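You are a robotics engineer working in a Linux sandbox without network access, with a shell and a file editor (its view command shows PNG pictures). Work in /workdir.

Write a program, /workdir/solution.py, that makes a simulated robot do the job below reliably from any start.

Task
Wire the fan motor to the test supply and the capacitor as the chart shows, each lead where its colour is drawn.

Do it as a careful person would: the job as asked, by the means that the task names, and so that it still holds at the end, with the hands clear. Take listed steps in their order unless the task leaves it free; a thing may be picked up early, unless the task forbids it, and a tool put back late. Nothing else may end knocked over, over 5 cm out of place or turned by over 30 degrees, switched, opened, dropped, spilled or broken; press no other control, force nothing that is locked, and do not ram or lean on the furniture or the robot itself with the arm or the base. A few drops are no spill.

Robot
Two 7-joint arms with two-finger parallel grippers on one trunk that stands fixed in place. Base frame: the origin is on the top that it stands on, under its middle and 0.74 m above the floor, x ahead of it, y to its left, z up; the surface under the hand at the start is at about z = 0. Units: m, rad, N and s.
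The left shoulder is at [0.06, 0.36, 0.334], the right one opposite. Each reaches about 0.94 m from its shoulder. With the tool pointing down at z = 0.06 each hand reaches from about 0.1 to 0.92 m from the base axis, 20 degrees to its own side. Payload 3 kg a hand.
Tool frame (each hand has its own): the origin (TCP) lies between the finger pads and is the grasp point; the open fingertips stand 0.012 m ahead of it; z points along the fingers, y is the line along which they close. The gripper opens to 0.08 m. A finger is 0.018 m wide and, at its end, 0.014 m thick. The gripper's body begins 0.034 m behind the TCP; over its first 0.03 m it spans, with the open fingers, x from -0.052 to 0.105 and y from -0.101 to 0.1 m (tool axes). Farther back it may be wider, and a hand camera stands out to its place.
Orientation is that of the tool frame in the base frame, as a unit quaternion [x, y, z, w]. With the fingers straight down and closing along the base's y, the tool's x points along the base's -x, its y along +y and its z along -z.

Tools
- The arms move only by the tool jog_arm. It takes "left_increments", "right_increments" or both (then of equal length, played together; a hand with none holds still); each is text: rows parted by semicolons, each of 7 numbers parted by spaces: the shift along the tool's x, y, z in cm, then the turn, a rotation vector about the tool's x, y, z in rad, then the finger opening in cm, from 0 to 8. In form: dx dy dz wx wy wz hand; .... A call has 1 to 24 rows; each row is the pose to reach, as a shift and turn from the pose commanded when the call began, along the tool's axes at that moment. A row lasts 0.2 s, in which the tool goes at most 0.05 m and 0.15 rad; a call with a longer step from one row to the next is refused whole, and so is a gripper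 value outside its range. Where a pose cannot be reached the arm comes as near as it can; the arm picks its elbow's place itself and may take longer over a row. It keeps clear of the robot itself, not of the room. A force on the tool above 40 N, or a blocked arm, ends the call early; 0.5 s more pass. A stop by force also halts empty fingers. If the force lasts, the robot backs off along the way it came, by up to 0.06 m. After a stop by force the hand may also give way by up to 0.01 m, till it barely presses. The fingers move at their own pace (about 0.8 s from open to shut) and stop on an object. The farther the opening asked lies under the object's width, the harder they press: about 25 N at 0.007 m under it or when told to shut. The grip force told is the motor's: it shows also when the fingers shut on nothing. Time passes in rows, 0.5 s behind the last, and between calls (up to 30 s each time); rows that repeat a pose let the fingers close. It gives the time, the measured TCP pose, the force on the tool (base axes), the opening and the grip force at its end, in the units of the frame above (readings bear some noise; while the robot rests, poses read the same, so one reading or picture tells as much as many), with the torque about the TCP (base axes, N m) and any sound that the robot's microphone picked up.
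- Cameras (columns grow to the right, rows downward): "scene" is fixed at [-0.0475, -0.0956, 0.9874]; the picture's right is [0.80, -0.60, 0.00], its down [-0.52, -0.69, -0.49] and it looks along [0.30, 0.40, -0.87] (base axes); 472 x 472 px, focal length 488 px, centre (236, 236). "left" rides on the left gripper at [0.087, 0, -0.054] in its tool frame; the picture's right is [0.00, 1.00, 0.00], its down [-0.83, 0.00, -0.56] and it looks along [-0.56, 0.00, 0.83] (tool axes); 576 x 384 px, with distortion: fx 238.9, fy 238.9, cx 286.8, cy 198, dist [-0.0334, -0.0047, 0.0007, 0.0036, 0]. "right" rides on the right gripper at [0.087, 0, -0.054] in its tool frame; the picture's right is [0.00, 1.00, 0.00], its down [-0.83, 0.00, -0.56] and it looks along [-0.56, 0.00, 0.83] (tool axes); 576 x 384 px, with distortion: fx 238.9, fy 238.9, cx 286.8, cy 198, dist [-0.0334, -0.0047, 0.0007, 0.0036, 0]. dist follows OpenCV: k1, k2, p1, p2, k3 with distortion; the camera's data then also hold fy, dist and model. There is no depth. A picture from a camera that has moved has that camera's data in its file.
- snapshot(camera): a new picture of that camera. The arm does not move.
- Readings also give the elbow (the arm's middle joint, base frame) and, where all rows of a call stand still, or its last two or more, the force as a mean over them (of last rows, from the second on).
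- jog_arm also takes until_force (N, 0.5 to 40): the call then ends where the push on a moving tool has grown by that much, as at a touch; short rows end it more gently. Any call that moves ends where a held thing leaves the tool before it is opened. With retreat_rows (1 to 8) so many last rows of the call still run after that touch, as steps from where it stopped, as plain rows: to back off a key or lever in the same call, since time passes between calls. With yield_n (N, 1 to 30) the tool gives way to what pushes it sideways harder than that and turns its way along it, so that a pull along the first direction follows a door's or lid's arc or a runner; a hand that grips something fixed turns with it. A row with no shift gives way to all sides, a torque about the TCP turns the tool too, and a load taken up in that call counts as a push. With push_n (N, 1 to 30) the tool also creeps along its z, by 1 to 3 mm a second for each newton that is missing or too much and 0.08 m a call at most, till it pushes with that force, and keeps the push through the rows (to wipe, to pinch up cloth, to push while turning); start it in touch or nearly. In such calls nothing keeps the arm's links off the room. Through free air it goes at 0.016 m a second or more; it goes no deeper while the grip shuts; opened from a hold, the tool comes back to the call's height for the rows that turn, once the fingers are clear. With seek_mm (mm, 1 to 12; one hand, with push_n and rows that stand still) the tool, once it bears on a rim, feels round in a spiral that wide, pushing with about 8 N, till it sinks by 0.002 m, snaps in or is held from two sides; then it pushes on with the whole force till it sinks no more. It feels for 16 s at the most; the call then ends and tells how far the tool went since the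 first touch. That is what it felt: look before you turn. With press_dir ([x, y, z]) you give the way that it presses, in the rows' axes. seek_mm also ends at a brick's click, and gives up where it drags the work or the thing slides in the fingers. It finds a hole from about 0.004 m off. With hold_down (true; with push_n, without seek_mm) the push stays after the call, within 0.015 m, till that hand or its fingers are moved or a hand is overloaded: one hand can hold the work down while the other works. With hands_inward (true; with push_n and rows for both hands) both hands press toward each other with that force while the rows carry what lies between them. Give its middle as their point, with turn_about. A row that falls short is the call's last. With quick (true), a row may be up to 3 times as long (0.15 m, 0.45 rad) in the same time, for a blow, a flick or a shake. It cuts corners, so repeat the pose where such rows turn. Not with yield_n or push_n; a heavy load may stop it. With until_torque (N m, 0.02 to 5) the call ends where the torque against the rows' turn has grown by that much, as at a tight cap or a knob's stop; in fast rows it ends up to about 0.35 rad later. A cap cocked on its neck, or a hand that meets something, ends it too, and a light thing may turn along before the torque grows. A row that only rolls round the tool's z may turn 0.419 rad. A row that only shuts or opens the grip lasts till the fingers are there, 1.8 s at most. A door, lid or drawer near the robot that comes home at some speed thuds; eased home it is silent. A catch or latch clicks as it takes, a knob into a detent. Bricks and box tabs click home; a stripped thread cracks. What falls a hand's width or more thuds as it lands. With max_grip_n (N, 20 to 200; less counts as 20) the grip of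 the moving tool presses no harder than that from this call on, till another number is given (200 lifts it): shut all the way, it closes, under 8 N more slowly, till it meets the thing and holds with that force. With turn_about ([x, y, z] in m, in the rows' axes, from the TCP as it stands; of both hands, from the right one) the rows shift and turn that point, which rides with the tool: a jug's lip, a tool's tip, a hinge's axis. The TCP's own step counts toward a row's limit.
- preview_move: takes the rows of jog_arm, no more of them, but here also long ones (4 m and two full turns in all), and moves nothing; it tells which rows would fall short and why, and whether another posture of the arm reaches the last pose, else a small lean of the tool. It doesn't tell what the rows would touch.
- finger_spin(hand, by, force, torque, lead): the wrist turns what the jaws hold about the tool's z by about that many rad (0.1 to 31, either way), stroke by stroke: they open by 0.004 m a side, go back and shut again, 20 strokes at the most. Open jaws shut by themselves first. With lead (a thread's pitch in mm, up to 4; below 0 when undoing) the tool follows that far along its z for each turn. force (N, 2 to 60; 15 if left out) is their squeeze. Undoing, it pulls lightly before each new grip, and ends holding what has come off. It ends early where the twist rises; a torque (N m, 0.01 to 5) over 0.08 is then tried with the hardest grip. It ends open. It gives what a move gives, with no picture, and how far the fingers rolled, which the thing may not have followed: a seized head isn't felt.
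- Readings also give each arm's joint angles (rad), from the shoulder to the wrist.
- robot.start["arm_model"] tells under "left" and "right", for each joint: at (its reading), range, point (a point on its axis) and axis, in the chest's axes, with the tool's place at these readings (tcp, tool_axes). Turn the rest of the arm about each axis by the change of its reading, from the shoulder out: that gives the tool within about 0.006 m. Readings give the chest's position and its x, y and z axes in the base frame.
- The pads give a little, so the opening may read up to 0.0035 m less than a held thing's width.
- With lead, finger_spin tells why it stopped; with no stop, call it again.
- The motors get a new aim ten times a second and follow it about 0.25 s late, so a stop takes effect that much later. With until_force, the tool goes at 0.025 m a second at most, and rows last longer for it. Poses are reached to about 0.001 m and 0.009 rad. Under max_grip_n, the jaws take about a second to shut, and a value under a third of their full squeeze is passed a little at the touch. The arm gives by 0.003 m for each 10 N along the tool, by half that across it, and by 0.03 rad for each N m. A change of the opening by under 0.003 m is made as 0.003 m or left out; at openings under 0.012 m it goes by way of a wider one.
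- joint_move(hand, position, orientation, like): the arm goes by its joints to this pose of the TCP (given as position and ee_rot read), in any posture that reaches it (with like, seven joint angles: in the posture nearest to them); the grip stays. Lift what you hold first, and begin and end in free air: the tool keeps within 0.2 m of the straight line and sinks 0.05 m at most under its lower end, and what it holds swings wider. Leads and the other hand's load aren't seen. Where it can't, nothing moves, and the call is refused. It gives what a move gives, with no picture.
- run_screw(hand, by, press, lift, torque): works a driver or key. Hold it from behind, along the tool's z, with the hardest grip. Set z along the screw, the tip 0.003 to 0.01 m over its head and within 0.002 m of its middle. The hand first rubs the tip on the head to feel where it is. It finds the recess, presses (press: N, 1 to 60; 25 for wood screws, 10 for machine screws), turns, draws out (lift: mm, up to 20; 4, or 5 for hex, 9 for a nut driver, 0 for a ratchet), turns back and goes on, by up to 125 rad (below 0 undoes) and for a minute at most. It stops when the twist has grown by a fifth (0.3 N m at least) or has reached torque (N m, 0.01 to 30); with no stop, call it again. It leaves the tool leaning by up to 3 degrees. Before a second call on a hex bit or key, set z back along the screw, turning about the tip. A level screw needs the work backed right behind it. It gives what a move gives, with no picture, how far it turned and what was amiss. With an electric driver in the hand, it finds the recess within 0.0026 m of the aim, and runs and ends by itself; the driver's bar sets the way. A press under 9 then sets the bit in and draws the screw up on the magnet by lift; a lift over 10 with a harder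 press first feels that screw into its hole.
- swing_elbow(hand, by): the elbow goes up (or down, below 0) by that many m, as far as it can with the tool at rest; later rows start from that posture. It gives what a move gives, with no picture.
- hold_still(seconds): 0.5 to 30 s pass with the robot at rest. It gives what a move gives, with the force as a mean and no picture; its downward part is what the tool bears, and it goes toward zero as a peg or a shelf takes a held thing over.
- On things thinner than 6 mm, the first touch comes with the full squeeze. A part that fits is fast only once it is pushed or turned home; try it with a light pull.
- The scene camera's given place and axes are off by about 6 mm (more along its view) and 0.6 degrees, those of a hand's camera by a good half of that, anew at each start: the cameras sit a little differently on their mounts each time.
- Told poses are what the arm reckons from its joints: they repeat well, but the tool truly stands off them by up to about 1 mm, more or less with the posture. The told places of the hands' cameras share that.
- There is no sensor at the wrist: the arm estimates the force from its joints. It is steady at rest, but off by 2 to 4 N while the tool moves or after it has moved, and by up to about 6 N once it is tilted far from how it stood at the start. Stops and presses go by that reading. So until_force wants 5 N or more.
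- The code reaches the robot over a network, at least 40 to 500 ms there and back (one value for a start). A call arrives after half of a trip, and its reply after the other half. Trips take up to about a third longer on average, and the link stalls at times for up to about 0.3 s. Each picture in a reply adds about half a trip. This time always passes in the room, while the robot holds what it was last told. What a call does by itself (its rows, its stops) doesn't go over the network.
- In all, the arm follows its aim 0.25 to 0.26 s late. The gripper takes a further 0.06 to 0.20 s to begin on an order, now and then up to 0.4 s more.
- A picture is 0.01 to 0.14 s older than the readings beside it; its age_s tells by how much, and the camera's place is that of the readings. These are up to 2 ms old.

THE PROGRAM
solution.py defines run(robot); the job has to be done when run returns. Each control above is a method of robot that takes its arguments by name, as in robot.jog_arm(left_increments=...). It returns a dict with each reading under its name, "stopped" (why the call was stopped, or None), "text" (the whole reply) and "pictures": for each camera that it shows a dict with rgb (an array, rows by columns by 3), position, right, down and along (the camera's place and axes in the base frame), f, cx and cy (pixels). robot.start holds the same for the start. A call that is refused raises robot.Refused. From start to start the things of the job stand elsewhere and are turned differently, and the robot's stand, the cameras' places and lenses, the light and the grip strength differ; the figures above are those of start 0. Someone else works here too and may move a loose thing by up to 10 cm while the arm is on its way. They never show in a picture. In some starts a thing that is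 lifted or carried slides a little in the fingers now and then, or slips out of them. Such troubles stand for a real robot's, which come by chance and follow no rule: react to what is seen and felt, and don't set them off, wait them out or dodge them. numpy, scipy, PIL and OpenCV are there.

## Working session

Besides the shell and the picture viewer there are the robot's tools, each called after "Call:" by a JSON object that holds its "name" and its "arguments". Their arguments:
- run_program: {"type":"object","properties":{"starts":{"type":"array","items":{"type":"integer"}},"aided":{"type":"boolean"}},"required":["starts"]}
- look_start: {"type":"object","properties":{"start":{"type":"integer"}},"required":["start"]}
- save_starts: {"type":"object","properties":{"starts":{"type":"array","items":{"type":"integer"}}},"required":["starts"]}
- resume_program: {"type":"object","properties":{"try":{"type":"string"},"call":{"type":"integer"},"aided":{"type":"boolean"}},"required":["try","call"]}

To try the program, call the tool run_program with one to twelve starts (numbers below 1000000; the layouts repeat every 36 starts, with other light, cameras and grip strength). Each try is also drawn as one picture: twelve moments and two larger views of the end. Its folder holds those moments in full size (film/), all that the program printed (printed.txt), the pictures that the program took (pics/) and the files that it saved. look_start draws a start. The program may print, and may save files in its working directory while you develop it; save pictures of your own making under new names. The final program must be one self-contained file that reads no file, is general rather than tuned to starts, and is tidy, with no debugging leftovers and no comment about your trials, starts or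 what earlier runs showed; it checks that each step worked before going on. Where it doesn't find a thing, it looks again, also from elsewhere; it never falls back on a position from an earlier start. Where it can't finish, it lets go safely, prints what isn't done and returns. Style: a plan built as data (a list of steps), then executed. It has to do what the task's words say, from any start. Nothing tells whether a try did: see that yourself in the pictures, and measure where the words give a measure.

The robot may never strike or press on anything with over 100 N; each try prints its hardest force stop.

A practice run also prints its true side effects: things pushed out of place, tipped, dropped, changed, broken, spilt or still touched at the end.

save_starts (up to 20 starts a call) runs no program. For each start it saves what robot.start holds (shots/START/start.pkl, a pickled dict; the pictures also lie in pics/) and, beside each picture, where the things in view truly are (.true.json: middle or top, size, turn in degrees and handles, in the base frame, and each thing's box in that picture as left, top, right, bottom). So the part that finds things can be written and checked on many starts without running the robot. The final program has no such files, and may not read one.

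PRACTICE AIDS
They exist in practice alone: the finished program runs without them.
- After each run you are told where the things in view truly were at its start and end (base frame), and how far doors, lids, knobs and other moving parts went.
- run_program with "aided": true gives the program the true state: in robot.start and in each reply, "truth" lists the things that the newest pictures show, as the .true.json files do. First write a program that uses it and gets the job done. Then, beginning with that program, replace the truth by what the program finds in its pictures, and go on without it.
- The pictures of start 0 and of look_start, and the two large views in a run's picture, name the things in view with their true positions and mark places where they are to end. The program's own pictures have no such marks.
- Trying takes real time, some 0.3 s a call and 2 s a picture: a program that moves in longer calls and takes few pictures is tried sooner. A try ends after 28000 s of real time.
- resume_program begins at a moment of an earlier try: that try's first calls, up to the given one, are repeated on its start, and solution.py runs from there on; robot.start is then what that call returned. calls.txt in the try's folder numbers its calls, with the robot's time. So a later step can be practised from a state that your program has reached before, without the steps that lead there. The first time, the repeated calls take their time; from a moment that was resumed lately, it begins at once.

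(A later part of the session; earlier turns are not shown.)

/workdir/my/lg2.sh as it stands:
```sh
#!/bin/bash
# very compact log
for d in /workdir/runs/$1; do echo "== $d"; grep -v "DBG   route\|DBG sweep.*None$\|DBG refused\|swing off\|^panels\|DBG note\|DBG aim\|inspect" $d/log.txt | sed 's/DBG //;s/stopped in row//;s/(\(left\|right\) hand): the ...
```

```bash
cd /workdir; cat my/e_tilt.py; cat my/e_head.py; cat src/panels.py; cat my/dev.py
```

```text
for f in ('src/core','src/motion','src/vision','src/leads','src/panels','src/bench','src/plan','src/task','my/debug'): exec(compile(open(f'/workdir/{f}.py').read(),f,'exec'))
import re
def heed(self,reply): self.state=reply
Body.heed=heed
def exp_push(self,socket,way):
    body,hand=self.body,way.hand
    gate,before,home0=(shifted(pose,pose[1]@self.offset) for pose in way.poses)
    up=held_frame(home0,way.hold)[1][:,2]; side=held_frame(home0,way.hold)[1][:,1]
    def tr():
        T=[t for t in body.robot.snapshot(camera=hand)['truth'] if t['name']=='black plug']
        if not T: return None
        t=min(T,key=lambda t:norm(np.array(t['centre'])-body.pose(hand)[0])); return ((np.array(t['centre'])-self.bench.mouth(socket))*1000+[12,0,0]).round(1).tolist(),t['tilt']
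    def say(tag,home):
        s=body.state; m=re.search(r'first touch: (\[.*?\])',s['text'])
        LOG('   ',tag,((body.pose(hand)[0]-home[0])*1000).round(1),'SNAP' if 'snap' in s['text'] else '',np.round(s[hand+'_ft_force']),m and m.group(1) or '',(s['stopped'] or '')[28:70],tr())
        return 'snap' in s['text']
    def press(shifts,**o):
        p=body.pose(hand)
        return body.jog(hand,[shifted(p,s) for s in shifts],press_dir=(EX@p[1]).tolist(),**o)
    def insert(home):
        before=shifted(home,-(PIN+.007)*EX)
        for rise in (0,-.006,.006):
            body.glide(hand,shifted(before,rise*up),step=.005,until_force=25)
            press(np.zeros((3,3)),push_n=12,seek_mm=4)
            if say(f'seek{rise}',home): return True
            if 'sank' in (body.state['stopped'] or ''): break
            body.glide(hand,shifted(body.pose(hand),-.005*EX),until_force=30)
        else: return False
        if not KEYS: KEYS.append(1); LOG([k for k in body.state if 'touch' in k or 'heard' in k])
        sunk=float(re.search(r'first touch: \[(.*?),',body.state['text']).group(1))
        face=body.pose(hand)[0][0]-max(sunk,.004)
        s=-np.sign((body.pose(hand)[0]-home[0])@up)
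        if (body.pose(hand)[0]-home[0])[0]<-.009:
            for k in range(8):
                if body.pose(hand)[0][0]-face>.010: break
                press([s*.002*up]*6,push_n=14)
                if say(f'lever{k}',home): return True
        press(np.zeros((8,3)),push_n=28)
        if say('push',home): return True
        press([.0012*(np.sin(a)*up+np.sin(2*a)*side) for a in np.linspace(0,2*PI,21)[1:]],push_n=30)
        if say('wig',home): return True
        body.glide(hand,shifted(body.pose(hand),-.004*EX))
        for k in range(2):
            body.glide(hand,shifted(body.pose(hand),.02*EX),step=.002,until_force=32)
            if say('hard',home): return True
        return False
    body.glide(hand,before,step=.005,until_force=12)
    ok=insert(home0)
    for deg,dz in CASES:
        if not ok: break
        body.glide(hand,shifted(body.pose(hand),-.002*EX),until_force=38)
        body.grip(hand,AJAR); body.glide(hand,home0,until_force=30); body.glide(hand,home0,until_force=30); body.grip(hand,0)
        body.jog(hand,[shifted(body.pose(hand),-.003*i*EX) for i in range(1,11)])
        body.glide(hand,shifted(home0,-.028*EX),step=.004,until_force=38)
        LOG('CASE',deg,dz,'w',body.width(hand),body.state[hand+'_grasp_force'],tr(),body.state['time_s'])
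        if not self.holding(): break
        R=Rotation.from_rotvec(side*np.radians(deg)).as_matrix()
        ok=insert((home0[0]+dz*.001*up,R@home0[1]))
        LOG('RESULT',deg,dz,ok)
        if not ok:
            body.glide(hand,shifted(body.pose(hand),-.022*EX),step=.004,until_force=38)
            ok=insert(home0)
    raise Stuck('done')
Job.push_in=exp_push
KEYS=[]
CASES=[(11,2.5),(-11,2.5),(6,1.5),(-11,-2.5),(14,3.5),(-7,0)]
def run(robot):
    job=Job(robot); b=job.bench
    b.survey()
    b.chart=dict(LIVE='red',MAIN='red',NEUTRAL='black',COMMON='black',LINK='yellow',FEED='yellow',START='blue',OUT='blue')
    try: job.work_off(Step(Job.plug_in,'COMMON'))
    except Stuck as e: print(e)
for f in ('src/core','src/motion','src/vision','src/leads','src/panels','src/bench','src/plan','src/task','my/debug'): exec(compile(open(f'/workdir/{f}.py').read(),f,'exec'))
def setup(robot,n,run):
    import json
    st=pickle.load(open(f'/workdir/shots/{n}/start.pkl','rb'))
    for k in ('arm_model','pictures'):
        if not robot.start.get(k): robot.start[k]=st[k]
    job=Job(robot); b,be=job.body,job.bench
    cal=json.load(open(f'/workdir/runs/{run}/cal.json'))
    be.panels=np.array(cal['panels']); be.mounts={h:np.array(m) for h,m in cal['mounts'].items()}; b.furniture=furniture(be.panels)
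    be.chart=dict(LIVE='red',MAIN='red',NEUTRAL='black',COMMON='black',LINK='yellow',FEED='yellow',START='blue',OUT='blue')
    b.opening={h:b.width(h) for h in HANDS}
    return job,b,be
def leads(robot,hand,tag=''):
    for t in robot.snapshot(camera=hand)['truth']:
        if 'lead' in t['name'] and t['name'][0] in 'yb' and 'black' not in t['name'] and t['top_z']>.02: print(tag,t['name'][:3],t['centre'],'minx',min(t['corners']),'top',t['top_z'])


# ---------------------------------------------------------------- the three panels

# The sockets from left to right, as the chart draws them too: name, panel and offset from the panel's middle.
SUPPLY, MOTOR, CAPACITOR = range(3)
SOCKETS = (("LIVE", SUPPLY, 0.02), ("NEUTRAL", SUPPLY, -0.02),
           ("COMMON", MOTOR, 0.06), ("MAIN", MOTOR, 0.02), ("LINK", MOTOR, -0.02), ("START", MOTOR, -0.06),
           ("FEED", CAPACITOR, 0.02), ("OUT", CAPACITOR, -0.02))
NAMES = [name for name, _, _ in SOCKETS]
PANEL, ALONG = (np.array([socket[k] for socket in SOCKETS]) for k in (1, 2))
PANEL_OF = {name: panel for name, panel, _ in SOCKETS}
PANEL_GAPS = np.array([0.155, 0.0, -0.265])
PAD_CORNER = np.array([0.009, 0.0087, -0.0058])


def socket_places(panels):
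    """The mouths of the sockets, from the (x, y) of the panels' faces."""
    return np.c_[panels[PANEL, 0], panels[PANEL, 1] + ALONG, np.full(len(PANEL), SOCKET_HEIGHT)]


def match_panels(rings):
    """Rough places of the panels that explain most rings, and how many sockets were seen."""
    pattern = socket_places(np.c_[np.zeros(3), PANEL_GAPS])[:, :2]
    shifts = (rings[:, None, :2] - pattern).reshape(-1, 2)
    near = norm(shifts[:, None, None] + pattern[:, None] - rings[:, :2]) < 0.015
    best = (near.any(2).sum(1) + 0.01 * near.sum((1, 2))).argmax()
    sockets, seen = np.nonzero(near[best])
    return (rings[seen, :2] - pattern[sockets]).mean(0) + np.c_[np.zeros(3), PANEL_GAPS], len(set(sockets))


def sight_sockets(view, panels):
    """The sockets whose rings show clearly near their expected places, as (number, pixel)."""
    sightings = []
    for number, mouth in enumerate(socket_places(panels)):
        if unit(mouth - view.position)[0] > 0.3 and norm(mouth - view.position) < 0.45:
            ring = fit_ring(view, mouth, reach=0.004)
            ring = ring and fit_ring(view, ring[0])
            if ring and ring[2] > 0.75 and abs(ring[1] / RING - 1) < 0.15:
                sightings.append((number, view.project(ring[0])))
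    return sightings


def sight_pads(view, position, axes, opening):
    """The corners where the dark pads meet the white fingers, as (point, pixel)."""
    image, sightings = whiteness(view), []
    for side in (-1, 1):
        corner = (PAD_CORNER + EY * opening / 2) * [1, side, 1]
        edges = np.r_[np.linspace(0.002, 0.015, 8)[:, None] * EZ, np.linspace(0.002, 0.012, 8)[:, None] * -EX]
        spot, across = corner, EY * side * 0.0007
        for step in (0.0005, 0.0001):
            spots = spot + grid(np.arange(-26, 27), np.arange(-26, 27), [0]) * step
            points = spots[:, None] + edges
            rise = (view.sample(image, position + (points + across) @ axes.T, 0.0)
                    - view.sample(image, position + (points - across) @ axes.T, 9.0))
            score = np.sqrt(np.maximum(rise, 0)).reshape(-1, 2, 8).mean(2).prod(1)
            spot = spots[score.argmax()]
        if score.max() > 0.3:
            sightings.append((position + axes @ corner, view.project(position + axes @ spot)))
    return sightings


def adjust(sightings, panels):
    """The panels' places and the cameras' mounts that best explain sightings (hand, view, socket or point, pixel)."""
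    def misses(values):
        mounts, places = dict(zip(HANDS, values[:12].reshape(2, 6))), values[12:].reshape(3, 2)
        mouths, out = socket_places(places), []
        for hand, view, seen, pixel in sightings:
            view.correct(mounts[hand])
            point = seen if np.ndim(seen) else mouths[seen]
            out.append((view.project(point) - pixel) / (0.1 + 0.06 / norm(point - view.position)))
        return np.concatenate(out + [values[:12] / np.tile([0.0035] * 3 + [0.006] * 3, 2),
                                     (places - panels).ravel() / 0.03])

    values = least_squares(misses, np.r_[np.zeros(12), panels.ravel()], loss="soft_l1", x_scale=0.003).x
    return values[12:].reshape(3, 2), dict(zip(HANDS, values[:12].reshape(2, 6)))


def easel_frame(panels):
    """The middle of the chart's lower edge, and its axes: x up the sheet, y to the left."""
    return np.r_[panels[MOTOR] + [0.151, -0.05], 0.14], turn(1, -np.radians(68))


def furniture(panels):
    """The fixed things round the panels, as obstacles."""
    supply, motor, capacitor = np.c_[panels, np.zeros(3)]
    return [Box((0, -0.055, 0), (0.078, 0.055, 0.126), supply), Box((0, -0.055, 0), (0.14, 0.055, 0.004), supply),
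            Box((0, -0.085, 0), (0.028, 0.085, 0.086), motor), Box((0, -0.085, 0), (0.14, 0.085, 0.004), motor),
            Box((0.04, -0.025, 0.04), (0.13, 0.064, 0.13), motor, round_about=1),
            Box((0.05, -0.025, 0), (0.12, 0.064, 0.06), motor), Box((0.08, -0.08, 0.08), (0.09, 0, 0.09), motor),
            Box((0, -0.049, 0), (0.028, 0.049, 0.086), capacitor), Box((0, -0.049, 0), (0.14, 0.049, 0.004), capacitor),
            Box((0.026, -0.026, 0), (0.078, 0.026, 0.135), capacitor, round_about=2),
            Box((0, -0.22, -0.02), (0.3, 0.22, 0), *easel_frame(panels)),
            Box((0.18, -0.225, 0), (0.33, -0.195, 0.15), motor), Box((0.18, 0.115, 0), (0.33, 0.145, 0.15), motor),
            Box((-2, 0.53, 0), (2, 1, 2), motor), Box((-0.09, -1.3, 0), (0.6, -0.62, 0.15), motor),
            Box((0.14, -1.3, 0), (0.6, -0.59, 0.27), motor)]


def read_chart(view, panels):
    """The colour that the chart draws at each socket, or None if its row of dots is not all seen."""
    origin, axes = easel_frame(panels)
    up, left = np.meshgrid(np.arange(0.01, 0.28, 0.001), np.arange(0.21, -0.21, -0.001), indexing="ij")
    tint = view.sample(tints(view), origin + np.stack([up, left, 0 * up], -1) @ axes.T)
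    light, red, blue = np.moveaxis(np.nan_to_num(tint - np.nanmedian(tint, (0, 1))), -1, 0)
    inks = {"red": red > 0.55, "yellow": (blue < -0.55) & (red < 0.45), "blue": blue - red > 0.6,
            "black": (light < -0.65) & (np.abs(red) < 0.25) & (np.abs(blue) < 0.25)}
    dots = []
    for colour, ink in inks.items():
        depth = ndimage.distance_transform_edt(ink)
        labels, count = ndimage.label(depth > 4.5)
        dots += [(*ndimage.center_of_mass(labels == i), colour) for i in range(1, count + 1) if depth[labels == i].max() < 11]
    for level, _, _ in dots:
        row = [colour for height, _, colour in sorted(dots, key=lambda dot: dot[1]) if abs(height - level) < 7]
        if sorted(row) == sorted(COLOURS * 2):
            return dict(zip(NAMES, row))
    return None
import glob,json,sys,time,pickle,os
for f in ('src/core','src/motion','src/vision','src/leads','src/panels','src/bench','src/plan','src/task'): exec(open(f'/workdir/{f}.py').read())
np.set_printoptions(precision=4,suppress=True,linewidth=170)
def load(f):
    d=json.load(open(f[:-4]+'.json')); d['rgb']=cv2.imread(f)[:,:,::-1]; return d
def pics(run,cam='left'): return [f for f in sorted(glob.glob(f'/workdir/runs/{run}/pics/*_{cam}.png')) if '/000_' not in f]
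def truth_plugs(n):
    out={}
    for f in glob.glob(f'/workdir/shots/{n%36}/pics/*.true.json')+glob.glob(f'/workdir/runs/007_start{n}/pics/*.true.json'):
        for t in json.load(open(f))['things']:
            if t['name'].endswith(' plug') and 'yaw' in t:
                d=heading(np.radians(t['yaw']+90)); out[tuple(np.round(t['centre'][:2],2))]=(t['name'].split()[0],np.array(t['centre'])*[1,1,0]+[0,0,.0065]+.012*d,np.arctan2(d[1],d[0]))
    return list(out.values())
OFFS={**{n:(0,0) for n in range(36)},4:(-.05,-.05),32:(-.05,0),10:(-.05,.05),27:(-.05,.05),29:(-.05,.05),2:(0,-.05),11:(0,-.05),25:(0,-.05)}
def draw(v,items,name=None,k=1):
    im=(255*(v.rgb/255)**.8).astype(np.uint8)[:,:,::-1].copy()
    if k!=1: im=cv2.resize(im,None,fx=k,fy=k,interpolation=cv2.INTER_CUBIC)
    for spot,txt in items:
        P=(v.project(place(spot,np.array([(.018,0),(0,0),(0,.0065),(-.028,.0065),(-.028,-.0065),(0,-.0065),(0,0)])))+.5)*k-.5
        cv2.polylines(im,[np.round(P*8).astype(np.int32)],False,(0,255,0),1,cv2.LINE_AA,3); cv2.putText(im,txt,tuple(int(a) for a in P[0]+6),0,.35,(255,255,255),1)
    if name: cv2.putText(im,name,(3,12),0,.45,(0,255,255),1)
    return im
def sheet(ims,cols,f='/workdir/my/z.png'):
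    ims=list(ims)
    while len(ims)%cols: ims.append(ims[0]*0)
    cv2.imwrite(f,np.vstack([np.hstack(ims[i:i+cols]) for i in range(0,len(ims),cols)]))
def crop(v,spot,txt='',half=.04,S=250,img=None):
    c=v.project(place(spot,np.array([(-.01,0)])))[0]; h=max(int(half*v.focal[0]/abs((place(spot,np.zeros((1,2)))[0]-v.position)@v.axes[:,2])),12); k=S/(2*h); x0,y0=int(c[0])-h,int(c[1])-h
    src=(255*(v.rgb/255)**.8).astype(np.uint8)[:,:,::-1] if img is None else cv2.cvtColor((np.clip(img,0,1)*255).astype(np.uint8),cv2.COLOR_GRAY2BGR)
    im=cv2.resize(cv2.copyMakeBorder(src,400,400,400,400,0)[y0+400:y0+400+2*h,x0+400:x0+400+2*h],(S,S),interpolation=cv2.INTER_CUBIC)
    P=(v.project(place(spot,np.array([(.018,0),(0,.0065),(-.028,.0065),(-.028,-.0065),(0,-.0065)])))+.5-[x0,y0])*k-.5
    for p in P: cv2.circle(im,tuple(int(round(a)) for a in p),1,(0,255,0),-1)
    cv2.putText(im,txt,(3,12),0,.4,(0,255,255),1); return im
def overlay(v,B,k=2,g=.7):
    im=cv2.resize((255*(v.rgb/255)**g).astype(np.uint8)[:,:,::-1],None,fx=k,fy=k,interpolation=cv2.INTER_CUBIC)
    def line(P):
        if (((P-v.position)@v.axes[:,2])<.03).any(): return
        cv2.polylines(im,[np.round(((v.project(P)+.5)*k-.5)*8).astype(np.int32)],False,(0,255,0),1,cv2.LINE_AA,3)
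    for b in B:
        if b.round_about is not None:
            a=np.linspace(0,2*PI,30); j=b.round_about
            for s in (-1,1):
                L=np.zeros((30,3)); L[:,j]=s*b.half[j]; L[:,j-1]=np.cos(a)*b.half[j-1]; L[:,j-2]=np.sin(a)*b.half[j-1]; line(b.middle+L@b.axes.T)
            continue
        for j in range(3):
            for s in ((1,1),(1,-1),(-1,1),(-1,-1)):
                L=np.zeros((8,3)); L[:,j]=np.linspace(-1,1,8); L[:,j-1],L[:,j-2]=s; line(b.middle+(L*b.half)@b.axes.T)
    return im

def DEBUG(*a): pass
def true_panels(n):
    ox,oy=OFFS[n%36]; return np.array([[.26+ox,.645+oy],[.26+ox,.49+oy],[.26+ox,.225+oy]])
CHART=dict(LIVE='red',MAIN='red',NEUTRAL='black',COMMON='black',LINK='yellow',FEED='yellow',START='blue',OUT='blue')
exec(open('/workdir/my/fake.py').read())
def fake_job(n):
    j=Job(Fake(n%36)); j.bench.panels=true_panels(n); j.body.furniture=furniture(j.bench.panels); j.bench.chart=CHART
    j.bench.loose=[Plug(c,np.r_[f[:2],y],np.array([np.r_[(f-heading(y)*(.052+.01*k))[:2],y] for k in range(12)]),0) for c,f,y in truth_plugs(n)]
    return j
```

```bash
cd /workdir; ls runs | tail -20; for d in runs/042*; do echo == $d; grep -v "DBG   route\|DBG sweep\|DBG note" $d/log.txt | cut -c1-200 | head -60; done | head -130
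```

```text
035_start5
036_start5
037_start5
037_start8
038_start5
038_start8
039_start3
039_start6
040_start0
040_start1
040_start11
040_start13
040_start16
040_start2
041_start11
041_start3
042_start0
042_start1
042_start13
042_start2
== runs/042_start0
DBG refused left [2.39, -1.1, -1.1, 2.94, -1.0, 1.81, -3.6] [1.82, -0.85, -0.72, 2.76, 0.09, 1.06, -2.63] [0.008, 0.047] it found no way there; nothing moved
GO black(0.085,0.669,-67) l1/40  -> (0.120,0.660,-60) cost 0.5 t 65 snap 7
DBG aim [0.2 0.9 1.7] 1.07
   grip inhand [ 1.4  0.3 -0.2] tilt 90 w 0.0121 t 80.8
GO black(0.138,0.693,-59) l1/35 skew -> socket cost 5.1 t 91 snap 9
DBG aim [ 0.3  0.6 -3.9] 0.97
   grip inhand [ 5.6 -0.3 -0. ] tilt 90 w 0.0125 t 102.4
    seek0 [-11.1  -1.2  -0.8]  [-1.  0. -1.] [0.0136, -0.0005, -0.0006] : it sank and bears again, or is held from ([-5.0, -0.2, -1.0], 92)
['the left tool went since the first touch']
    push [-6.1 -0.7  0.1] SNAP [-30.   1.   2.]   ([-1.0, -0.2, 0.0], 91)
CASE 11 2.5 w 0.0125 24.8 ([-29.0, 0.8, 0.0], 90) 171.3
    seek0 [-10.4  -0.1   5.6]  [-2.  1. -0.] [0.0049, 0.0, 0.0049] : it sank and bears again, or is held from ([-14.0, 0.8, 6.0], 77)
    lever0 [-10.3  -0.1   5.4]  [-13.   2.   8.]   ([-14.0, 0.8, 6.0], 77)
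    lever1 [-10.3  -0.3   3.5]  [-14.   3.   5.]   ([-13.0, 0.8, 5.0], 80)
    lever2 [-10.2  -0.5   2.4]  [-14.   2.   9.]   ([-13.0, 0.8, 4.0], 81)
    lever3 [-4.3 -1.3 -1.9]  [-9. -1. -1.]   ([-7.0, -0.2, 1.0], 87)
    push [-3.9 -1.4 -2. ]  [-28.   3.  -1.]   ([-7.0, -0.2, 1.0], 87)
    wig [ 2.8 -1.5 -2.8] SNAP [-31.   3.  -3.]   ([-1.0, -0.2, 1.0], 89)
RESULT 11 2.5 True
CASE -11 2.5 w 0.0125 24.9 ([-29.0, 0.8, 0.0], 90) 208.7
    seek0 [-19.5  -0.7  -1.2]  [-5.  0.  1.] [0.0002, -0.0006, -0.0015]  ([-18.0, 0.8, 4.0], 102)
    seek-0.006 [-18.8  -0.3  -6.8]  [-4.  1. -1.] [0.0007, 0.0005, -0.0012]  ([-18.0, 0.8, 0.0], 106)
    seek0.006 [-17.9   1.3   4.8]  [-8. -3.  0.] [0.0007, -0.0003, -0.0008]  ([-17.0, 2.8, 12.0], 109)
RESULT -11 2.5 False
    seek0 [-11.7  -1.6  -5.7]  [1. 0. 0.] [0.0062, -0.0018, -0.0053] : it sank and bears again, or is held from ([-13.0, -0.2, -3.0], 97)
    lever0 [-9.3 -1.6 -3.8]  [-13.  -2.  -1.]   ([-11.0, -0.2, -2.0], 94)
    lever1 [-3.8 -1.4 -2. ]  [-10.  -1.  -6.]   ([-5.0, -0.2, -1.0], 92)
    push [ 0.8 -0.9 -0.9] SNAP [-28.   0.  -0.]   ([-1.0, -0.2, 0.0], 90)
CASE 6 1.5 w 0.0125 24.9 ([-29.0, 0.8, 1.0], 90) 303.8
    seek0 [-9.7 -0.3  1.8]  [-3.  0. -1.] [0.0069, -0.0004, 0.0019] : it sank and bears again, or is held from ([-12.0, 0.8, 2.0], 85)
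    lever0 [-7.9 -0.6  0.7]  [-14.   0.   3.]   ([-10.0, -0.2, 2.0], 86)
    lever1 [-2.9 -1.  -1. ]  [-12.   3.   3.]   ([-5.0, -0.2, 1.0], 89)
    push [ 1.1 -1.2 -1.4] SNAP [-28.  -0.   3.]   ([-1.0, -0.2, 0.0], 89)
RESULT 6 1.5 True
CASE -11 -2.5 w 0.0125 25.4 ([-28.0, -0.2, 0.0], 90) 326.7
    seek0 [-14.4  -1.3  -3.8]  [-0. -0. -2.] [0.0053, -0.0015, -0.0041] : it sank and bears again, or is held from ([-13.0, -1.2, -5.0], 100)
    lever0 [-13.8  -1.3  -3. ]  [-14.  -2.  -1.]   ([-13.0, -1.2, -4.0], 98)
    lever1 [-10.9  -0.9   0.2]  [-15.   0.   0.]   ([-10.0, -0.2, -2.0], 94)
    lever2 [-4.9 -0.5  1.6]  [-14.  -1.   0.]   ([-5.0, -0.2, -1.0], 92)
    push [-0.5 -0.3  2.6] SNAP [-29.  -3.   2.]   ([-1.0, -0.2, 0.0], 90)
RESULT -11 -2.5 True
CASE 14 3.5 w 0.0125 25.2 ([-29.0, -0.2, 1.0], 90) 358.5
    seek0 [-9.7  2.5 -3.5]  [-7. -2. -0.] [0.0043, 0.0018, -0.0036]  ([-16.0, 2.8, -4.0], 65)
    seek-0.006 [11.  -0.8 -4. ]  [-2. -1.  0.] [0.0202, -0.0002, 0.0022] : it sank and bears again, or is held from ([-79.0, 100.8, -35.0], 90)
    push [11.3 -0.8 -3.7]  [-28.   2.  -1.]   ([-79.0, 100.8, -35.0], 90)
    wig [11.3 -0.8 -3.8]  [-28.   2.  -2.]   ([-79.0, 100.8, -35.0], 90)
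    hard [11.4 -1.2 -3.7]  [-2. -0. -1.]  : the force on the tool passed its limit a ([-79.0, 100.8, -35.0], 90)
    hard [11.7 -1.  -3.4]  [-2.  0. -2.]  : the force on the tool changed by as much ([-79.0, 100.8, -35.0], 90)
RESULT 14 3.5 False
    seek0 [8.6 1.2 2.2]  [ 1.  1. -0.] [0.0115, 0.0008, 0.0014] : it sank and bears again, or is held from ([-5.0, 0.8, -6.0], 31)
    push [8.8 1.4 2.2]  [-29.   4.   1.]   ([-5.0, 0.8, -6.0], 30)
    wig [8.8 1.4 2.2]  [-28.   6.  -2.]   ([-5.0, 0.8, -6.0], 30)
    hard [8.8 1.  2.3]  [-1.  1. -1.]  : the force on the tool passed its limit a ([-5.0, 0.8, -6.0], 30)
    hard [8.6 1.5 2.3]  [ 0.  2. -1.]  : the force on the tool changed by as much ([-6.0, 0.8, -6.0], 29)
done
== runs/042_start1
DBG refused left [2.39, -1.09, -1.1, 2.94, -1.0, 1.81, -3.6] [1.68, -1.09, -0.56, 2.79, 0.07, 0.82, -2.58] [0.008, 0.047] it found no way there; nothing moved
GO black(0.114,0.696,-97) l1/20  -> socket cost 3.1 t 62 snap 7
DBG aim [0.  1.6 0. ] 1.05
   grip inhand [2.2 0.4 0.9] tilt 89 w 0.012 t 78.8
    seek0 [-8.3  0.3  1.2]  [ 0.  0. -1.] [0.0079, 0.0001, 0.0008] : it sank and bears again, or is held from ([-5.7, -0.5, 0.0], 89)
['the left tool went since the first touch']
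    push [-3.3  0.4  1.7] SNAP [-30.   3.  -3.]   ([-0.7, -0.5, 1.0], 89)
CASE 11 2.5 w 0.0122 44.1 ([-30.7, -0.5, 1.0], 89) 148.3
    seek0 [-8.7  0.6  2.2]  [ 0.  1. -2.] [0.0044, 0.0005, 0.0023] : it sank and bears again, or is held from ([-13.7, 0.5, 5.0], 79)
    push [-8.6  0.6  2.4]  [-29.   3.  -2.]   ([-13.7, 0.5, 6.0], 78)
    wig [-8.6  0.6  2.5]  [-30.   0.  -2.]   ([-13.7, 0.5, 6.0], 78)
    hard [-8.5  0.6  2.4]  [-2.  1. -2.]  : the force on the tool passed its limit a ([-13.7, 0.5, 6.0], 78)
    hard [-8.7  0.5  2.3]  [ 1. -0. -1.]  : the force on the tool changed by as much ([-13.7, 0.5, 6.0], 78)
RESULT 11 2.5 False
    seek0 [-2.5  0.2 -0.5]  [-2.  1. -1.] [0.0116, -0.0004, -0.0001] : it sank and bears again, or is held from ([-5.7, -0.5, 1.0], 89)
    push [ 2.6 -0.  -0.4] SNAP [-26.  -1.  -1.]   ([-0.7, -0.5, 1.0], 88)
CASE -11 2.5 w 0.012 43.8 ([-30.7, -0.5, 0.0], 89) 189.1
    seek0 [-17.4   0.2  -1. ]  [-6. -0. -3.] [0.0, 0.0003, -0.0015]  ([-17.7, -0.5, 2.0], 99)
    seek-0.006 [-12.   -0.9  -7.3]  [ 0. -0. -2.] [0.0051, 0.0002, -0.0015] : it sank and bears again, or is held from ([-12.7, -1.5, -4.0], 99)
    lever0 [-11.6  -0.9  -6.8]  [-13.  -3.  -5.]   ([-12.7, -1.5, -4.0], 98)
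    lever1 [-11.4  -0.9  -6.3]  [-14.  -3. -14.]   ([-12.7, -1.5, -3.0], 97)
    lever2 [-5.6 -0.4 -3.2]  [-10.  -3.  -9.]   ([-6.7, -0.5, -1.0], 93)
    push [ 0.9 -0.2 -2.2] SNAP [-29.   2.  -4.]   ([-0.7, -0.5, 0.0], 91)
RESULT -11 2.5 True
CASE 6 1.5 w 0.0122 43.9 ([-30.7, 0.5, 2.0], 90) 232.2
    seek0 [-6.8  0.2 -0.3]  [ 1.  1. -0.] [0.0028, 0.0004, -0.0008] : it sank and bears again, or is held from ([-10.7, -0.5, 2.0], 86)
    push [-6.6  0.3 -0.3]  [-28.  -0.  -0.]   ([-10.7, -0.5, 2.0], 86)
    wig [-6.6  0.2 -0.3]  [-30.   1.  -0.]   ([-10.7, -0.5, 2.0], 86)
    hard [-6.4  0.3 -0.4]  [ 4. -1. -0.]  : the force on the tool passed its limit a ([-10.7, -0.5, 2.0], 86)
    hard [-5.9  0.2 -0.6]  [ 2. -2.  2.]  : the force on the tool changed by as much ([-10.7, -0.5, 2.0], 86)
RESULT 6 1.5 False
    seek0 [-1.9 -0.1 -1.4]  [-1.  1. -1.] [0.0132, -0.0002, -0.0013] : it sank and bears again, or is held from ([-5.7, -0.5, 0.0], 91)
    push [ 3.1 -0.  -1. ] SNAP [-31.   3.   0.]   None
CASE -11 -2.5 w 0.012 43.6 ([-30.7, -1.5, 0.0], 90) 272.5
    seek0 [-10.7  -0.3  -0.6]  [ 1. -1. -3.] [0.0066, -0.0008, -0.0007] : it sank and bears again, or is held from ([-11.7, -1.5, -3.0], 96)
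    lever0 [-9.  -0.2  0.6]  [-15.   1.  -1.]   ([-10.7, -1.5, -2.0], 95)
    lever1 [-4.6  0.2  2. ]  [-12.   0.  -3.]   ([-6.7, -1.5, -1.0], 92)
    push [1.4 0.3 2.9] SNAP [-28.   2.  -0.]   ([-0.7, -0.5, 0.0], 91)
RESULT -11 -2.5 True
CASE 14 3.5 w 0.012 44.1 ([-31.7, -1.5, 0.0], 91) 294.6
    seek0 [-7.3  1.5  3.3]  [ 0.  1. -1.] [0.0042, 0.0015, 0.0036] : it sank and bears again, or is held from ([-13.7, 0.5, 6.0], 77)
    push [-7.2  1.5  3.6]  [-27.   4.  -1.]   ([-13.7, 0.5, 6.0], 77)
    wig [-7.1  1.5  3.7]  [-31.   3.  -1.]   ([-13.7, 0.5, 6.0], 77)
    hard [-7.1  1.5  3.6]  [ 1. -0. -1.]  : the force on the tool passed its limit a ([-13.7, 0.5, 6.0], 77)
    hard [-7.   1.5  3.6]  [ 1. -1. -1.]  : the force on the tool changed by as much ([-13.7, 0.5, 6.0], 77)
RESULT 14 3.5 False
    seek0 [-2.2 -0.  -0.1]  [-0. -1. -3.] [0.0068, 0.0, 0.0002] : it sank and bears again, or is held from ([-5.7, -0.5, 0.0], 90)
    push [3.2 0.3 0.4] SNAP [-28.   2.  -2.]   ([-0.7, -0.5, 0.0], 90)
CASE -7 0 w 0.0122 43.5 ([-29.7, -0.5, 1.0], 89) 336.1
    seek0 [-4.3 -0.4 -1.2]  [ 1. -0. -2.] [0.0133, 0.0, -0.0008] : it sank and bears again, or is held from ([-5.7, -1.5, -1.0], 92)
    push [ 1.2 -0.1 -0.7] SNAP [-27.   0.   4.]   ([-0.7, -0.5, 0.0], 91)
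RESULT -7 0 True
done
== runs/042_start13
DBG refused left [2.39, -1.09, -1.1, 2.94, -1.0, 1.81, -3.6] [1.91, -0.9, -0.78, 2.83, -0.36, 1.24, -2.88] [0.008, 0.047] it found no way there; nothing moved
GO black(0.161,0.692,-65) l1/20  -> socket cost 3.0 t 55 snap 7
DBG aim [-0.3  1.   0.4] 1.09
   grip inhand [ 4.1 -0.4  0.1] tilt 90 w 0.0119 t 71.4
    seek0 [-7.7 -0.6  0.7]  [-3.  3. -0.] [0.008, -0.0002, 0.0009] : it sank and bears again, or is held from ([-5.8, -1.1, 1.0], 88)
['the left tool went since the first touch']
    push [-3.2 -0.8  0.6] SNAP [-19.   1.  -0.]   ([-0.8, -1.1, 1.0], 89)
CASE 11 2.5 w 0.0119 41.0 ([-28.8, -0.1, 0.0], 90) 143.2
    seek0 [-9.8  0.1  3.7]  [-1.  2.  1.] [0.0047, 0.0002, 0.0035] : it sank and bears again, or is held from ([-12.8, -0.1, 5.0], 79)
    lever0 [-9.8  0.1  3.7]  [-13.   2.   8.]   ([-12.8, -0.1, 5.0], 79)
    lever1 [-9.7  0.1  3. ]  [-14.   3.  12.]   ([-12.8, -0.1, 4.0], 80)
    lever2 [-8.7 -0.2  1. ]  [-16.   2.  12.]   ([-11.8, -0.1, 3.0], 84)
    lever3 [-4.  -0.7 -1.6]  [-10.   0.  11.]   ([-6.8, -0.1, 1.0], 88)
    push [-1.2 -1.1 -1.9]  [-28.   3.   8.]   ([-4.8, -1.1, 1.0], 88)
    wig [ 2.7 -1.4 -2.4] SNAP [-29.   1.   8.]   ([-0.8, -1.1, 0.0], 89)
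RESULT 11 2.5 True
CASE -11 2.5 w 0.0119 41.3 ([-27.8, -0.1, 0.0], 90) 177.1
    seek0 [-19.7   0.8  -1. ]  [-6.  2.  0.] [0.0, 0.0003, -0.0013]  ([-17.8, 0.9, 3.0], 101)
    seek-0.006 [-14.7  -2.1  -8.1]  [-2.  3.  2.] [0.0052, -0.0012, -0.0021] : it sank and bears again, or is held from ([-12.8, -2.1, -4.0], 99)
```

```bash
cd /workdir; cat my/t40.py; cat my/fake.py; cat my/t42.py; grep -n "clearance(" src/*.py | grep -v tool_clear; cat runs/040_start11/calls.txt | head -5; ls runs/040_start11 | head -50 | tr '\n' ' '
```

```text
exec(open('/workdir/my/dev.py').read())
R=[]
for f in sorted(glob.glob('/workdir/runs/0[34][0-9]_*/snap*.pkl')):
    if int(f.split('/')[3][:3])<38: continue
    s=pickle.load(open(f,'rb'))
    if not s['truth']: continue
    v=View(s['pic'],s['mounts'][s['hand']]); maps=None
    tcp=np.array(s['state'][s['hand']+'_position'])
    for t in s['truth']:
        if t['name'].endswith(' plug') and t['centre'][2]<.0085 and abs(t.get('tilt',90)-90)<3 and norm(np.array(t['centre'])-tcp)<.085:
            maps=maps or colour_maps(v); c=t['name'].split()[0]
            spot,sure=fit_plug(v,maps,c,np.array(t['centre'][:2]))
            if sure<.45: continue
            d=heading(spot[2]); e=(np.array(t['centre'])+.012*d)[:2]-spot[:2]
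            r=v.position-np.array(t['centre']); n=np.array([-d[1],d[0]])
            R.append((COLOURS.index(c),s['hand']=='right',e@d[:2]*1e3,e@n*1e3,r@d/r[2],r[:2]@n/r[2],sure))
R=np.array(R); print(len(R))
for lo,hi in ((-3,-1),(-1,-.6),(-.6,-.2),(-.2,.1),(.1,.4),(.4,2)):
    for h in (0,1):
        m=(R[:,4]>lo)&(R[:,4]<=hi)&(R[:,1]==h)
        if m.sum(): print(lo,hi,'LR'[h],m.sum(),'along %.1f±%.1f'%(R[m,2].mean(),R[m,2].std()),'side %.1f±%.1f'%(R[m,3].mean(),R[m,3].std()),' by colour',[round(R[m&(R[:,0]==k),2].mean(),1) if (m&(R[:,0]==k)).any() else None for k in range(4)])
import pickle,copy
class Fake:
    class Refused(Exception): pass
    def __init__(s,n):
        s.start=pickle.load(open(f'/workdir/shots/{n}/start.pkl','rb')); s.st={k:v for k,v in s.start.items() if k!='pictures'}; s.n=0
    def joint_move(s,hand,position,orientation,like):
        s.st=dict(s.st); s.st[hand+'_position']=position; s.st[hand+'_ee_rot']=orientation; s.st[hand+'_joint angles']=like; s.n+=1
        return s.st
    def snapshot(s,camera):
        print('snap',camera,np.round(s.st[camera+'_position'],3),np.round(s.st[camera+'_joint angles'],2),s.n); return s.start
exec(open('/workdir/my/t30.py').read().split("def one")[0]); P=builtins.print
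order=['LINK','FEED','START','OUT','COMMON','NEUTRAL','MAIN','LIVE']
def one(a):
    n,s=a; j=fake_job(n); b=j.bench; b.loose=[]; b.seated=set(order[:order.index(s)])
    return f'{n} {s} '+' '.join(f"{w.hand[0]}{w.hold.flip}/{np.degrees(w.hold.pitch):.0f}/{np.degrees(Rotation.from_matrix(held_frame(w.poses[-1],w.hold)[1]).as_rotvec()[0]):.0f}/{w.hold.back*1e3:.0f}{'g'*int(w.poses[2][0][0]-w.poses[1][0][0]<.025)}:{w.costs.min():.1f}" for w in sorted(j.planner.ways_to_socket(s),key=lambda w:w.costs.min())[:16])
if __name__=='__main__':
    with Pool(2) as p:
        for o in p.imap(one,[(int(n),s) for n in sys.argv[1].split(',') for s in (sys.argv[2:] or order)]): P(o)
src/motion.py:60:    def clearance(self, hand, q, opening, floor=0.0):
src/motion.py:74:        own, room = (gap[:, ~TOOL].min(1) for gap in self.clearance(hand, q, 0.02))
src/motion.py:104:        spaces = [np.where(counted | ~TOOL, gap, 1) for gap in self.clearance(hand, q, 0.013)]
src/motion.py:161:            return np.array([gap.min(1) for gap in self.clearance(hand, q, self.width(hand), CABLE_LAYER)] + [0.1 * arm.slack(q)])
src/motion.py:230:            print("DBG refused", hand, q.round(2).tolist(), self.joints(hand).round(2).tolist(), np.min(self.clearance(hand, q, 0.013), 2).round(3).ravel().tolist(), why)
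1 1.2 s jog_arm
2 2.6 s jog_arm
3 5.2 s joint_move
4 5.3 s snapshot
5 8.5 s joint_move
cal.json calls.txt film.png log.txt printed.txt snap06.pkl snap07.pkl snap08.pkl snap09.pkl snap10.pkl snap11.pkl snap12.pkl snap13.pkl snap14.pkl snap15.pkl snap16.pkl snap17.pkl snap18.pkl snap19.pkl snap20.pkl snap21.pkl solution.py 
```

```bash
cd /workdir; my/lg2.sh "040_start1[13]" 90; my/lg2.sh "040_start0" 90
```

```text
bash: my/lg2.sh: Permission denied
bash: my/lg2.sh: Permission denied
```

```bash
cd /workdir; chmod +x my/*.sh; my/lg2.sh "040_start1[13]" 90; my/lg2.sh "040_start0" 90
```

```text
== /workdir/runs/040_start11

GO yellow(0.097,0.147,106) r1/0 S cost 12.4 t 69 snap 7 | grip [ 3.4 -0.1 1.3] | before [4.7 0.6 3.3] tilt 101 |seek LINK [-20.5 -0.1 -1.4] False [-7.9, 0.8, 4.6]  |push LINK [-6.7 1. -5.8] False [0.0, 1.0, 1.7] |push LINK [-4.4 2.2 -7.9] False [-29.5, 0.5, -0.3]  |KNOCK 4 passed its limit at 44 N (the reading [0.3089, 0.7841, 0.4595] [0.2356, 0.4184, 0. |push LINK [-3.9 2.1 -8.2] False [-1.5, 1.4, -0.7]
the plug did not snap into LINK
GO yellow(0.090,0.143,118) r1/0 S cost 16.7 t 300 snap 11 | grip [3.9 0.1 1.4] tilt 93 | before [3.4 0.2 3.6] tilt 100 |seek LINK [-20. 0.4 -1.6] False [-7.8, 0.3, 2.1]  |push LINK [-7.2 2.2 -6.5] False [-1.7, 0.9, 0.0] |KNOCK 11 passed its limit at 44 N (the readin [0.3071, 0.7844, 0.4599] [0.2324, 0.4197, 0. |push LINK [-6.6 3. -7.2] False [-1.2, 0.4, 0.1] |KNOCK 11 passed its limit at 45 N (the readin [0.307, 0.7845, 0.4598] [0.233, 0.4202, 0.04 |push LINK [-6. 3.5 -7.6] False [-2.1, 2.1, 1.1]
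the plug did not snap into LINK
GO yellow(0.095,0.141,107) r1/0 S cost 20.3 t 534 snap 15 | grip [ 4. -0.6 1.3] | before [ 4.3 -0.3 4.1] tilt 102 |seek LINK [-20.2 -0.2 1.8] False [-8.7, 3.5, 2.3]  |push LINK [-6.7 1.6 -2.1] False [1.0, -0.1, 0.3] |push LINK [-5.4 2.1 -2.7] False [-29.3, -1.8, -0.4]  |KNOCK 3 passed its limit at 40 N (the reading [0.3069, 0.7847, 0.4598] [0.234, 0.4188, 0.0 |push LINK [-5.1 2.4 -2.8] False [0.0, 2.1, 2.0]
the plug did not snap into LINK
GO yellow(0.099,0.141,105) r1/0 S cost 24.9 t 763 snap 19 | grip [ 5.2 -0.1 1.9] tilt 89 | before [5.3 0.9 5.2] tilt 103 |seek LINK [-21.6 -0.6 1.2] False [-8.8, 3.3, 2.4]  |push LINK [-3.2 -0. -2.9] False [-0.6, 0.3, 1.0] |push LINK [-1.8 0.6 -4.1] False [-24.5, -2.0, 0.6]  |KNOCK 5 passed its limit at 48 N (the reading [0.3072, 0.7846, 0.4599] [0.2404, 0.4175, 0.
the arm keeps running into something
end 975.3 [] |Not wired: LIVE, NEUTRAL, COMMON, MAIN, LINK, START, FEED, OUT
== /workdir/runs/040_start13

GO yellow(0.165,0.254,126) l1/15 cable16 -> (0.195,0.185,90) cost 9.8 t 59 snap 8 | grip [ 2.3 50.4 0.7] w 0.0019
GO yellow(0.204,0.186,85) l1/35 S cost 11.1 t 105 snap 11 | grip [ 1.3 0.2 -0.4] w 0.0119 | before [ 1. -0.2 -0.6] w 0.0119 |seek LINK [-1.8 -0.1 0.6] True [-3.0, 2.2, -0.7] sank |push LINK [-1.9 -0.1 0.6] True [-4.7, 3.7, 0.8]
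GO yellow(0.144,0.146,-97) r1/0 -> (0.195,0.160,-40) cost 4.7 t 249 snap 13 | grip [4.6 0.1 0.4] w 0.0119
GO yellow(0.183,0.150,-87) l0/-40 -> (0.145,0.160,-40) cost 3.7 t 296 snap 15 | grip [-1.4 -0.2 1.2]
GO yellow(0.133,0.154,-94) l0/-40 -> (0.170,0.135,-70) cost 2.4 t 344 snap 17 | grip [-1.1 0.1 1.2]
GO yellow(0.166,0.136,-84) l0/5 skew S cost 9.8 t 378 snap 19 | grip [ 2.2 -0.2 0.1] | before [ 2.7 0.3 -0.1] w 0.0119 |seek FEED [-7.3 -0.2 0.7] False [-1.5, 1.7, -0.1] sank |push FEED [-2.9 -0.5 0.7] True [-1.8, 0.6, -0.1]
GO blue(0.349,0.095,95) r1/0 S cost 9.5 t 460 snap 21 | grip [2. 0.2 1. ] w 0.0119 | before [ 3. -0.2 0.8] w 0.0119 |seek START [-8.7 -0.9 0.1] False [-1.4, 0.1, -1.8] sank |push START [-3.3 -1.2 0.3] True [-1.6, 0.6, -2.8]
GO blue(0.137,0.100,-92) r1/6 S cost 4.8 t 564 snap 23 | grip [3.7 0.5 1.1] | before [ 4.1 -0.1 0.7] w 0.0119 |seek OUT [-5.9 -0. 0.5] False [-1.1, 0.5, -2.6] sank |push OUT [-3.1 0.4 0.5] True [0.2, 1.8, -3.5]
GO black(0.161,0.692,-66) l1/20 S cost 2.9 t 643 snap 28 | grip [ 4.2 -0.5 0.5] w 0.0119 | before [ 3.6 0. -0. ] w 0.0119 |seek COMMON [-9.5 -0.3 0.5] False [-1.9, 2.0, 0.5] sank |push COMMON [-4.4 -0.1 0.8] True [-3.0, 2.6, 0.8]
GO black(0.164,0.832,68) l1/35 S cost 1.3 t 732 snap 31 | grip [ 1.5 -0.7 -0.3] | before [ 2.1 -0.3 -0.4] w 0.0119 |seek NEUTRAL [-8.5 -0.4 0.8] False [-2.5, 2.4, 0.6] sank |push NEUTRAL [-6.7 -0.7 1. ] False [-2.3, 0.6, -0.8] |push NEUTRAL [-5.9 -0.6 0.8] False [-0.4, 2.2, 1.3] |KNOCK 9 passed its limit at 45 N (the readings [0.235, 0.6258, 0.0545] [0.4946, -0.359, 0. |push NEUTRAL [-2.8 -0.7 0.7] True [-0.9, 3.0, -0.1]
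GO red(0.404,0.664,-109) l0/15 cable6 -> (0.445,0.760,-90) cost 3.9 t 792 snap 33 | grip [ 3.2 0.9 -0.3] w 0.0027
GO red(0.390,0.764,-138) l0/10 S cost 4.1 t 818 snap 36 | grip [ 0.3 0.3 -0.1] | before [-0.7 -0.2 -0.5] w 0.0119 |seek MAIN [-5.9 -0.7 0.9] False [-3.3, 1.1, 1.3] sank |push MAIN [-0.8 -0.7 0.8] True [-1.1, 1.8, -0.1]
GO red(0.175,0.779,73) l0/31 S cost 2.8 t 904 snap 38 | grip [-1.6 0.4 0.2] w 0.0119 | before [-1.3 -1. -1. ] w 0.0119 |seek LIVE [-3.7 -0.3 0.9] False [-2.7, 3.5, 0.0] sank |push LIVE [-3.6 -0.4 0.9] False [-0.8, 2.9, 0.6] |push LIVE [-3.4 -0.4 0.9] False [-1.6, 3.3, -0.2] |push LIVE [-3. -0.5 0.9] False [1.0, 2.1, -1.0]
the plug did not snap into LIVE
GO red(0.171,0.766,66) l1/35 S cost 1.7 t 962 snap 40 | grip [ 0.8 -0.3 0.4] | before [ 1.4 -0.9 -0.2] |seek LIVE [-6.2 -1. 0.6] False [-2.0, 3.1, -1.1] sank |push LIVE [-2.4 -1. 0.4] True [-2.2, 3.6, -1.1]
end 1027.0 ['COMMON', 'FEED', 'LINK', 'LIVE', 'MAIN', 'NEUTRAL', 'OUT', 'START'] |All four leads are plugged in as the chart shows.
== /workdir/runs/040_start0

GO blue(0.212,0.253,128) l1/15 cable12 -> (0.480,0.115,60) cost 8.7 t 64 snap 7 | grip [2.6 5.2 1.7] w 0.0027
GO yellow(0.170,0.087,67) l1/20 S cost 10.5 t 138 snap 10 | grip [ 2.5 -0.5 0.3] | before [2.8 0.1 0.5] tilt 92 |seek LINK [-1.4 -0.9 0.4] True [-1.5, -0.7, -3.5] sank |push LINK [-1.3 -0.9 0.2] True [-2.0, 0.4, -2.6]
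GO yellow(0.147,0.139,-96) r1/20 skew S cost 9.4 t 257 snap 12 | grip [ 5.7 -0.4 -0.1] | before [ 4.9 -0.8 0.3] tilt 92 |seek FEED [-8.2 0.2 1.5] False [-0.9, -2.7, -1.5] sank |push FEED [-4.3 -0.1 0.7] True [0.3, 1.6, 0.6]
GO blue(0.337,0.079,179) l0/20 -> (0.295,0.085,120) cost 0.6 t 332 snap 14 | grip [-8.3 -0.1 0.5] tilt 89
GO blue(0.301,0.077,117) r1/0 S cost 9.3 t 396 snap 18 | grip [ 3.5 -0. 1.3] tilt 86 | before [ 3.2 -0.1 1.3] tilt 86 |seek START [-8.8 -0.5 -0.8] False [-1.7, 1.6, 2.1] sank |push START [-3.6 -0.2 -1.6] True [-27.9, -3.6, 0.2] 
GO blue(0.181,0.141,-116) r1/12 S cost 4.8 t 511 snap 20 | grip [ 3.5 -0.3 0.5] | before [ 3.5 -0.3 0. ] |seek OUT [-6.7 0.7 -0. ] False [-1.0, 1.1, 0.8] sank |push OUT [-3.7 0.4 -0. ] True [0.4, -1.4, 0.9]
GO black(0.086,0.669,-68) l1/20 S cost 3.0 t 578 snap 22 | grip [1.9 0.2 0.1] | before [ 1.6 0. -0.8] |seek COMMON [-1.9 -0.2 0.8] True [-2.8, 0.1, -2.6] sank |push COMMON [-1.3 -0.3 0.5] True [-0.6, -1.4, -1.9]
GO black(0.167,0.815,73) l1/35 S cost 1.8 t 676 snap 25 | grip [1.7 0.3 0.2] | before [ 1.7 0.3 -0.5] |seek NEUTRAL [-3.2 -0.3 0.7] False [-1.3, -2.5, -3.5] sank |push NEUTRAL [-1.2 -0.3 0.6] True [-2.1, -1.2, -3.3]
GO red(0.259,0.746,-82) l0/10 S cost 4.3 t 730 snap 27 | grip [-0.7 -0.6 0.7] | before [ 1. -0.4 -2.1] tilt 102 |seek MAIN [-10.7 -0.4 0.1] False [-0.4, -0.7, -0.9] sank |push MAIN [-9.1 -0.6 1.2] False [-2.2, -0.1, -1.5] |push MAIN [3.9 0. 2.2] True [-33.2, 1.7, 2.4] 
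GO red(0.159,0.759,71) l1/35 S cost 1.9 t 825 snap 29 | grip [2.3 0.3 0.1] | before [ 2.2 -0. -0.2] |seek LIVE [-5.6 -0.4 1.4] False [-1.9, 0.3, -1.2] sank |push LIVE [-5.5 -0.5 1.1] False [-1.0, -0.1, -1.8] |push LIVE [-4.2 -0.4 1.6] False [-0.5, 0.1, -0.1] |push LIVE [ 4.4 -0.3 1.7] True [-25.6, -0.6, -3.2] 
end 904.5 ['COMMON', 'FEED', 'LINK', 'LIVE', 'MAIN', 'NEUTRAL', 'OUT', 'START'] |All four leads are plugged in as the chart shows.
```

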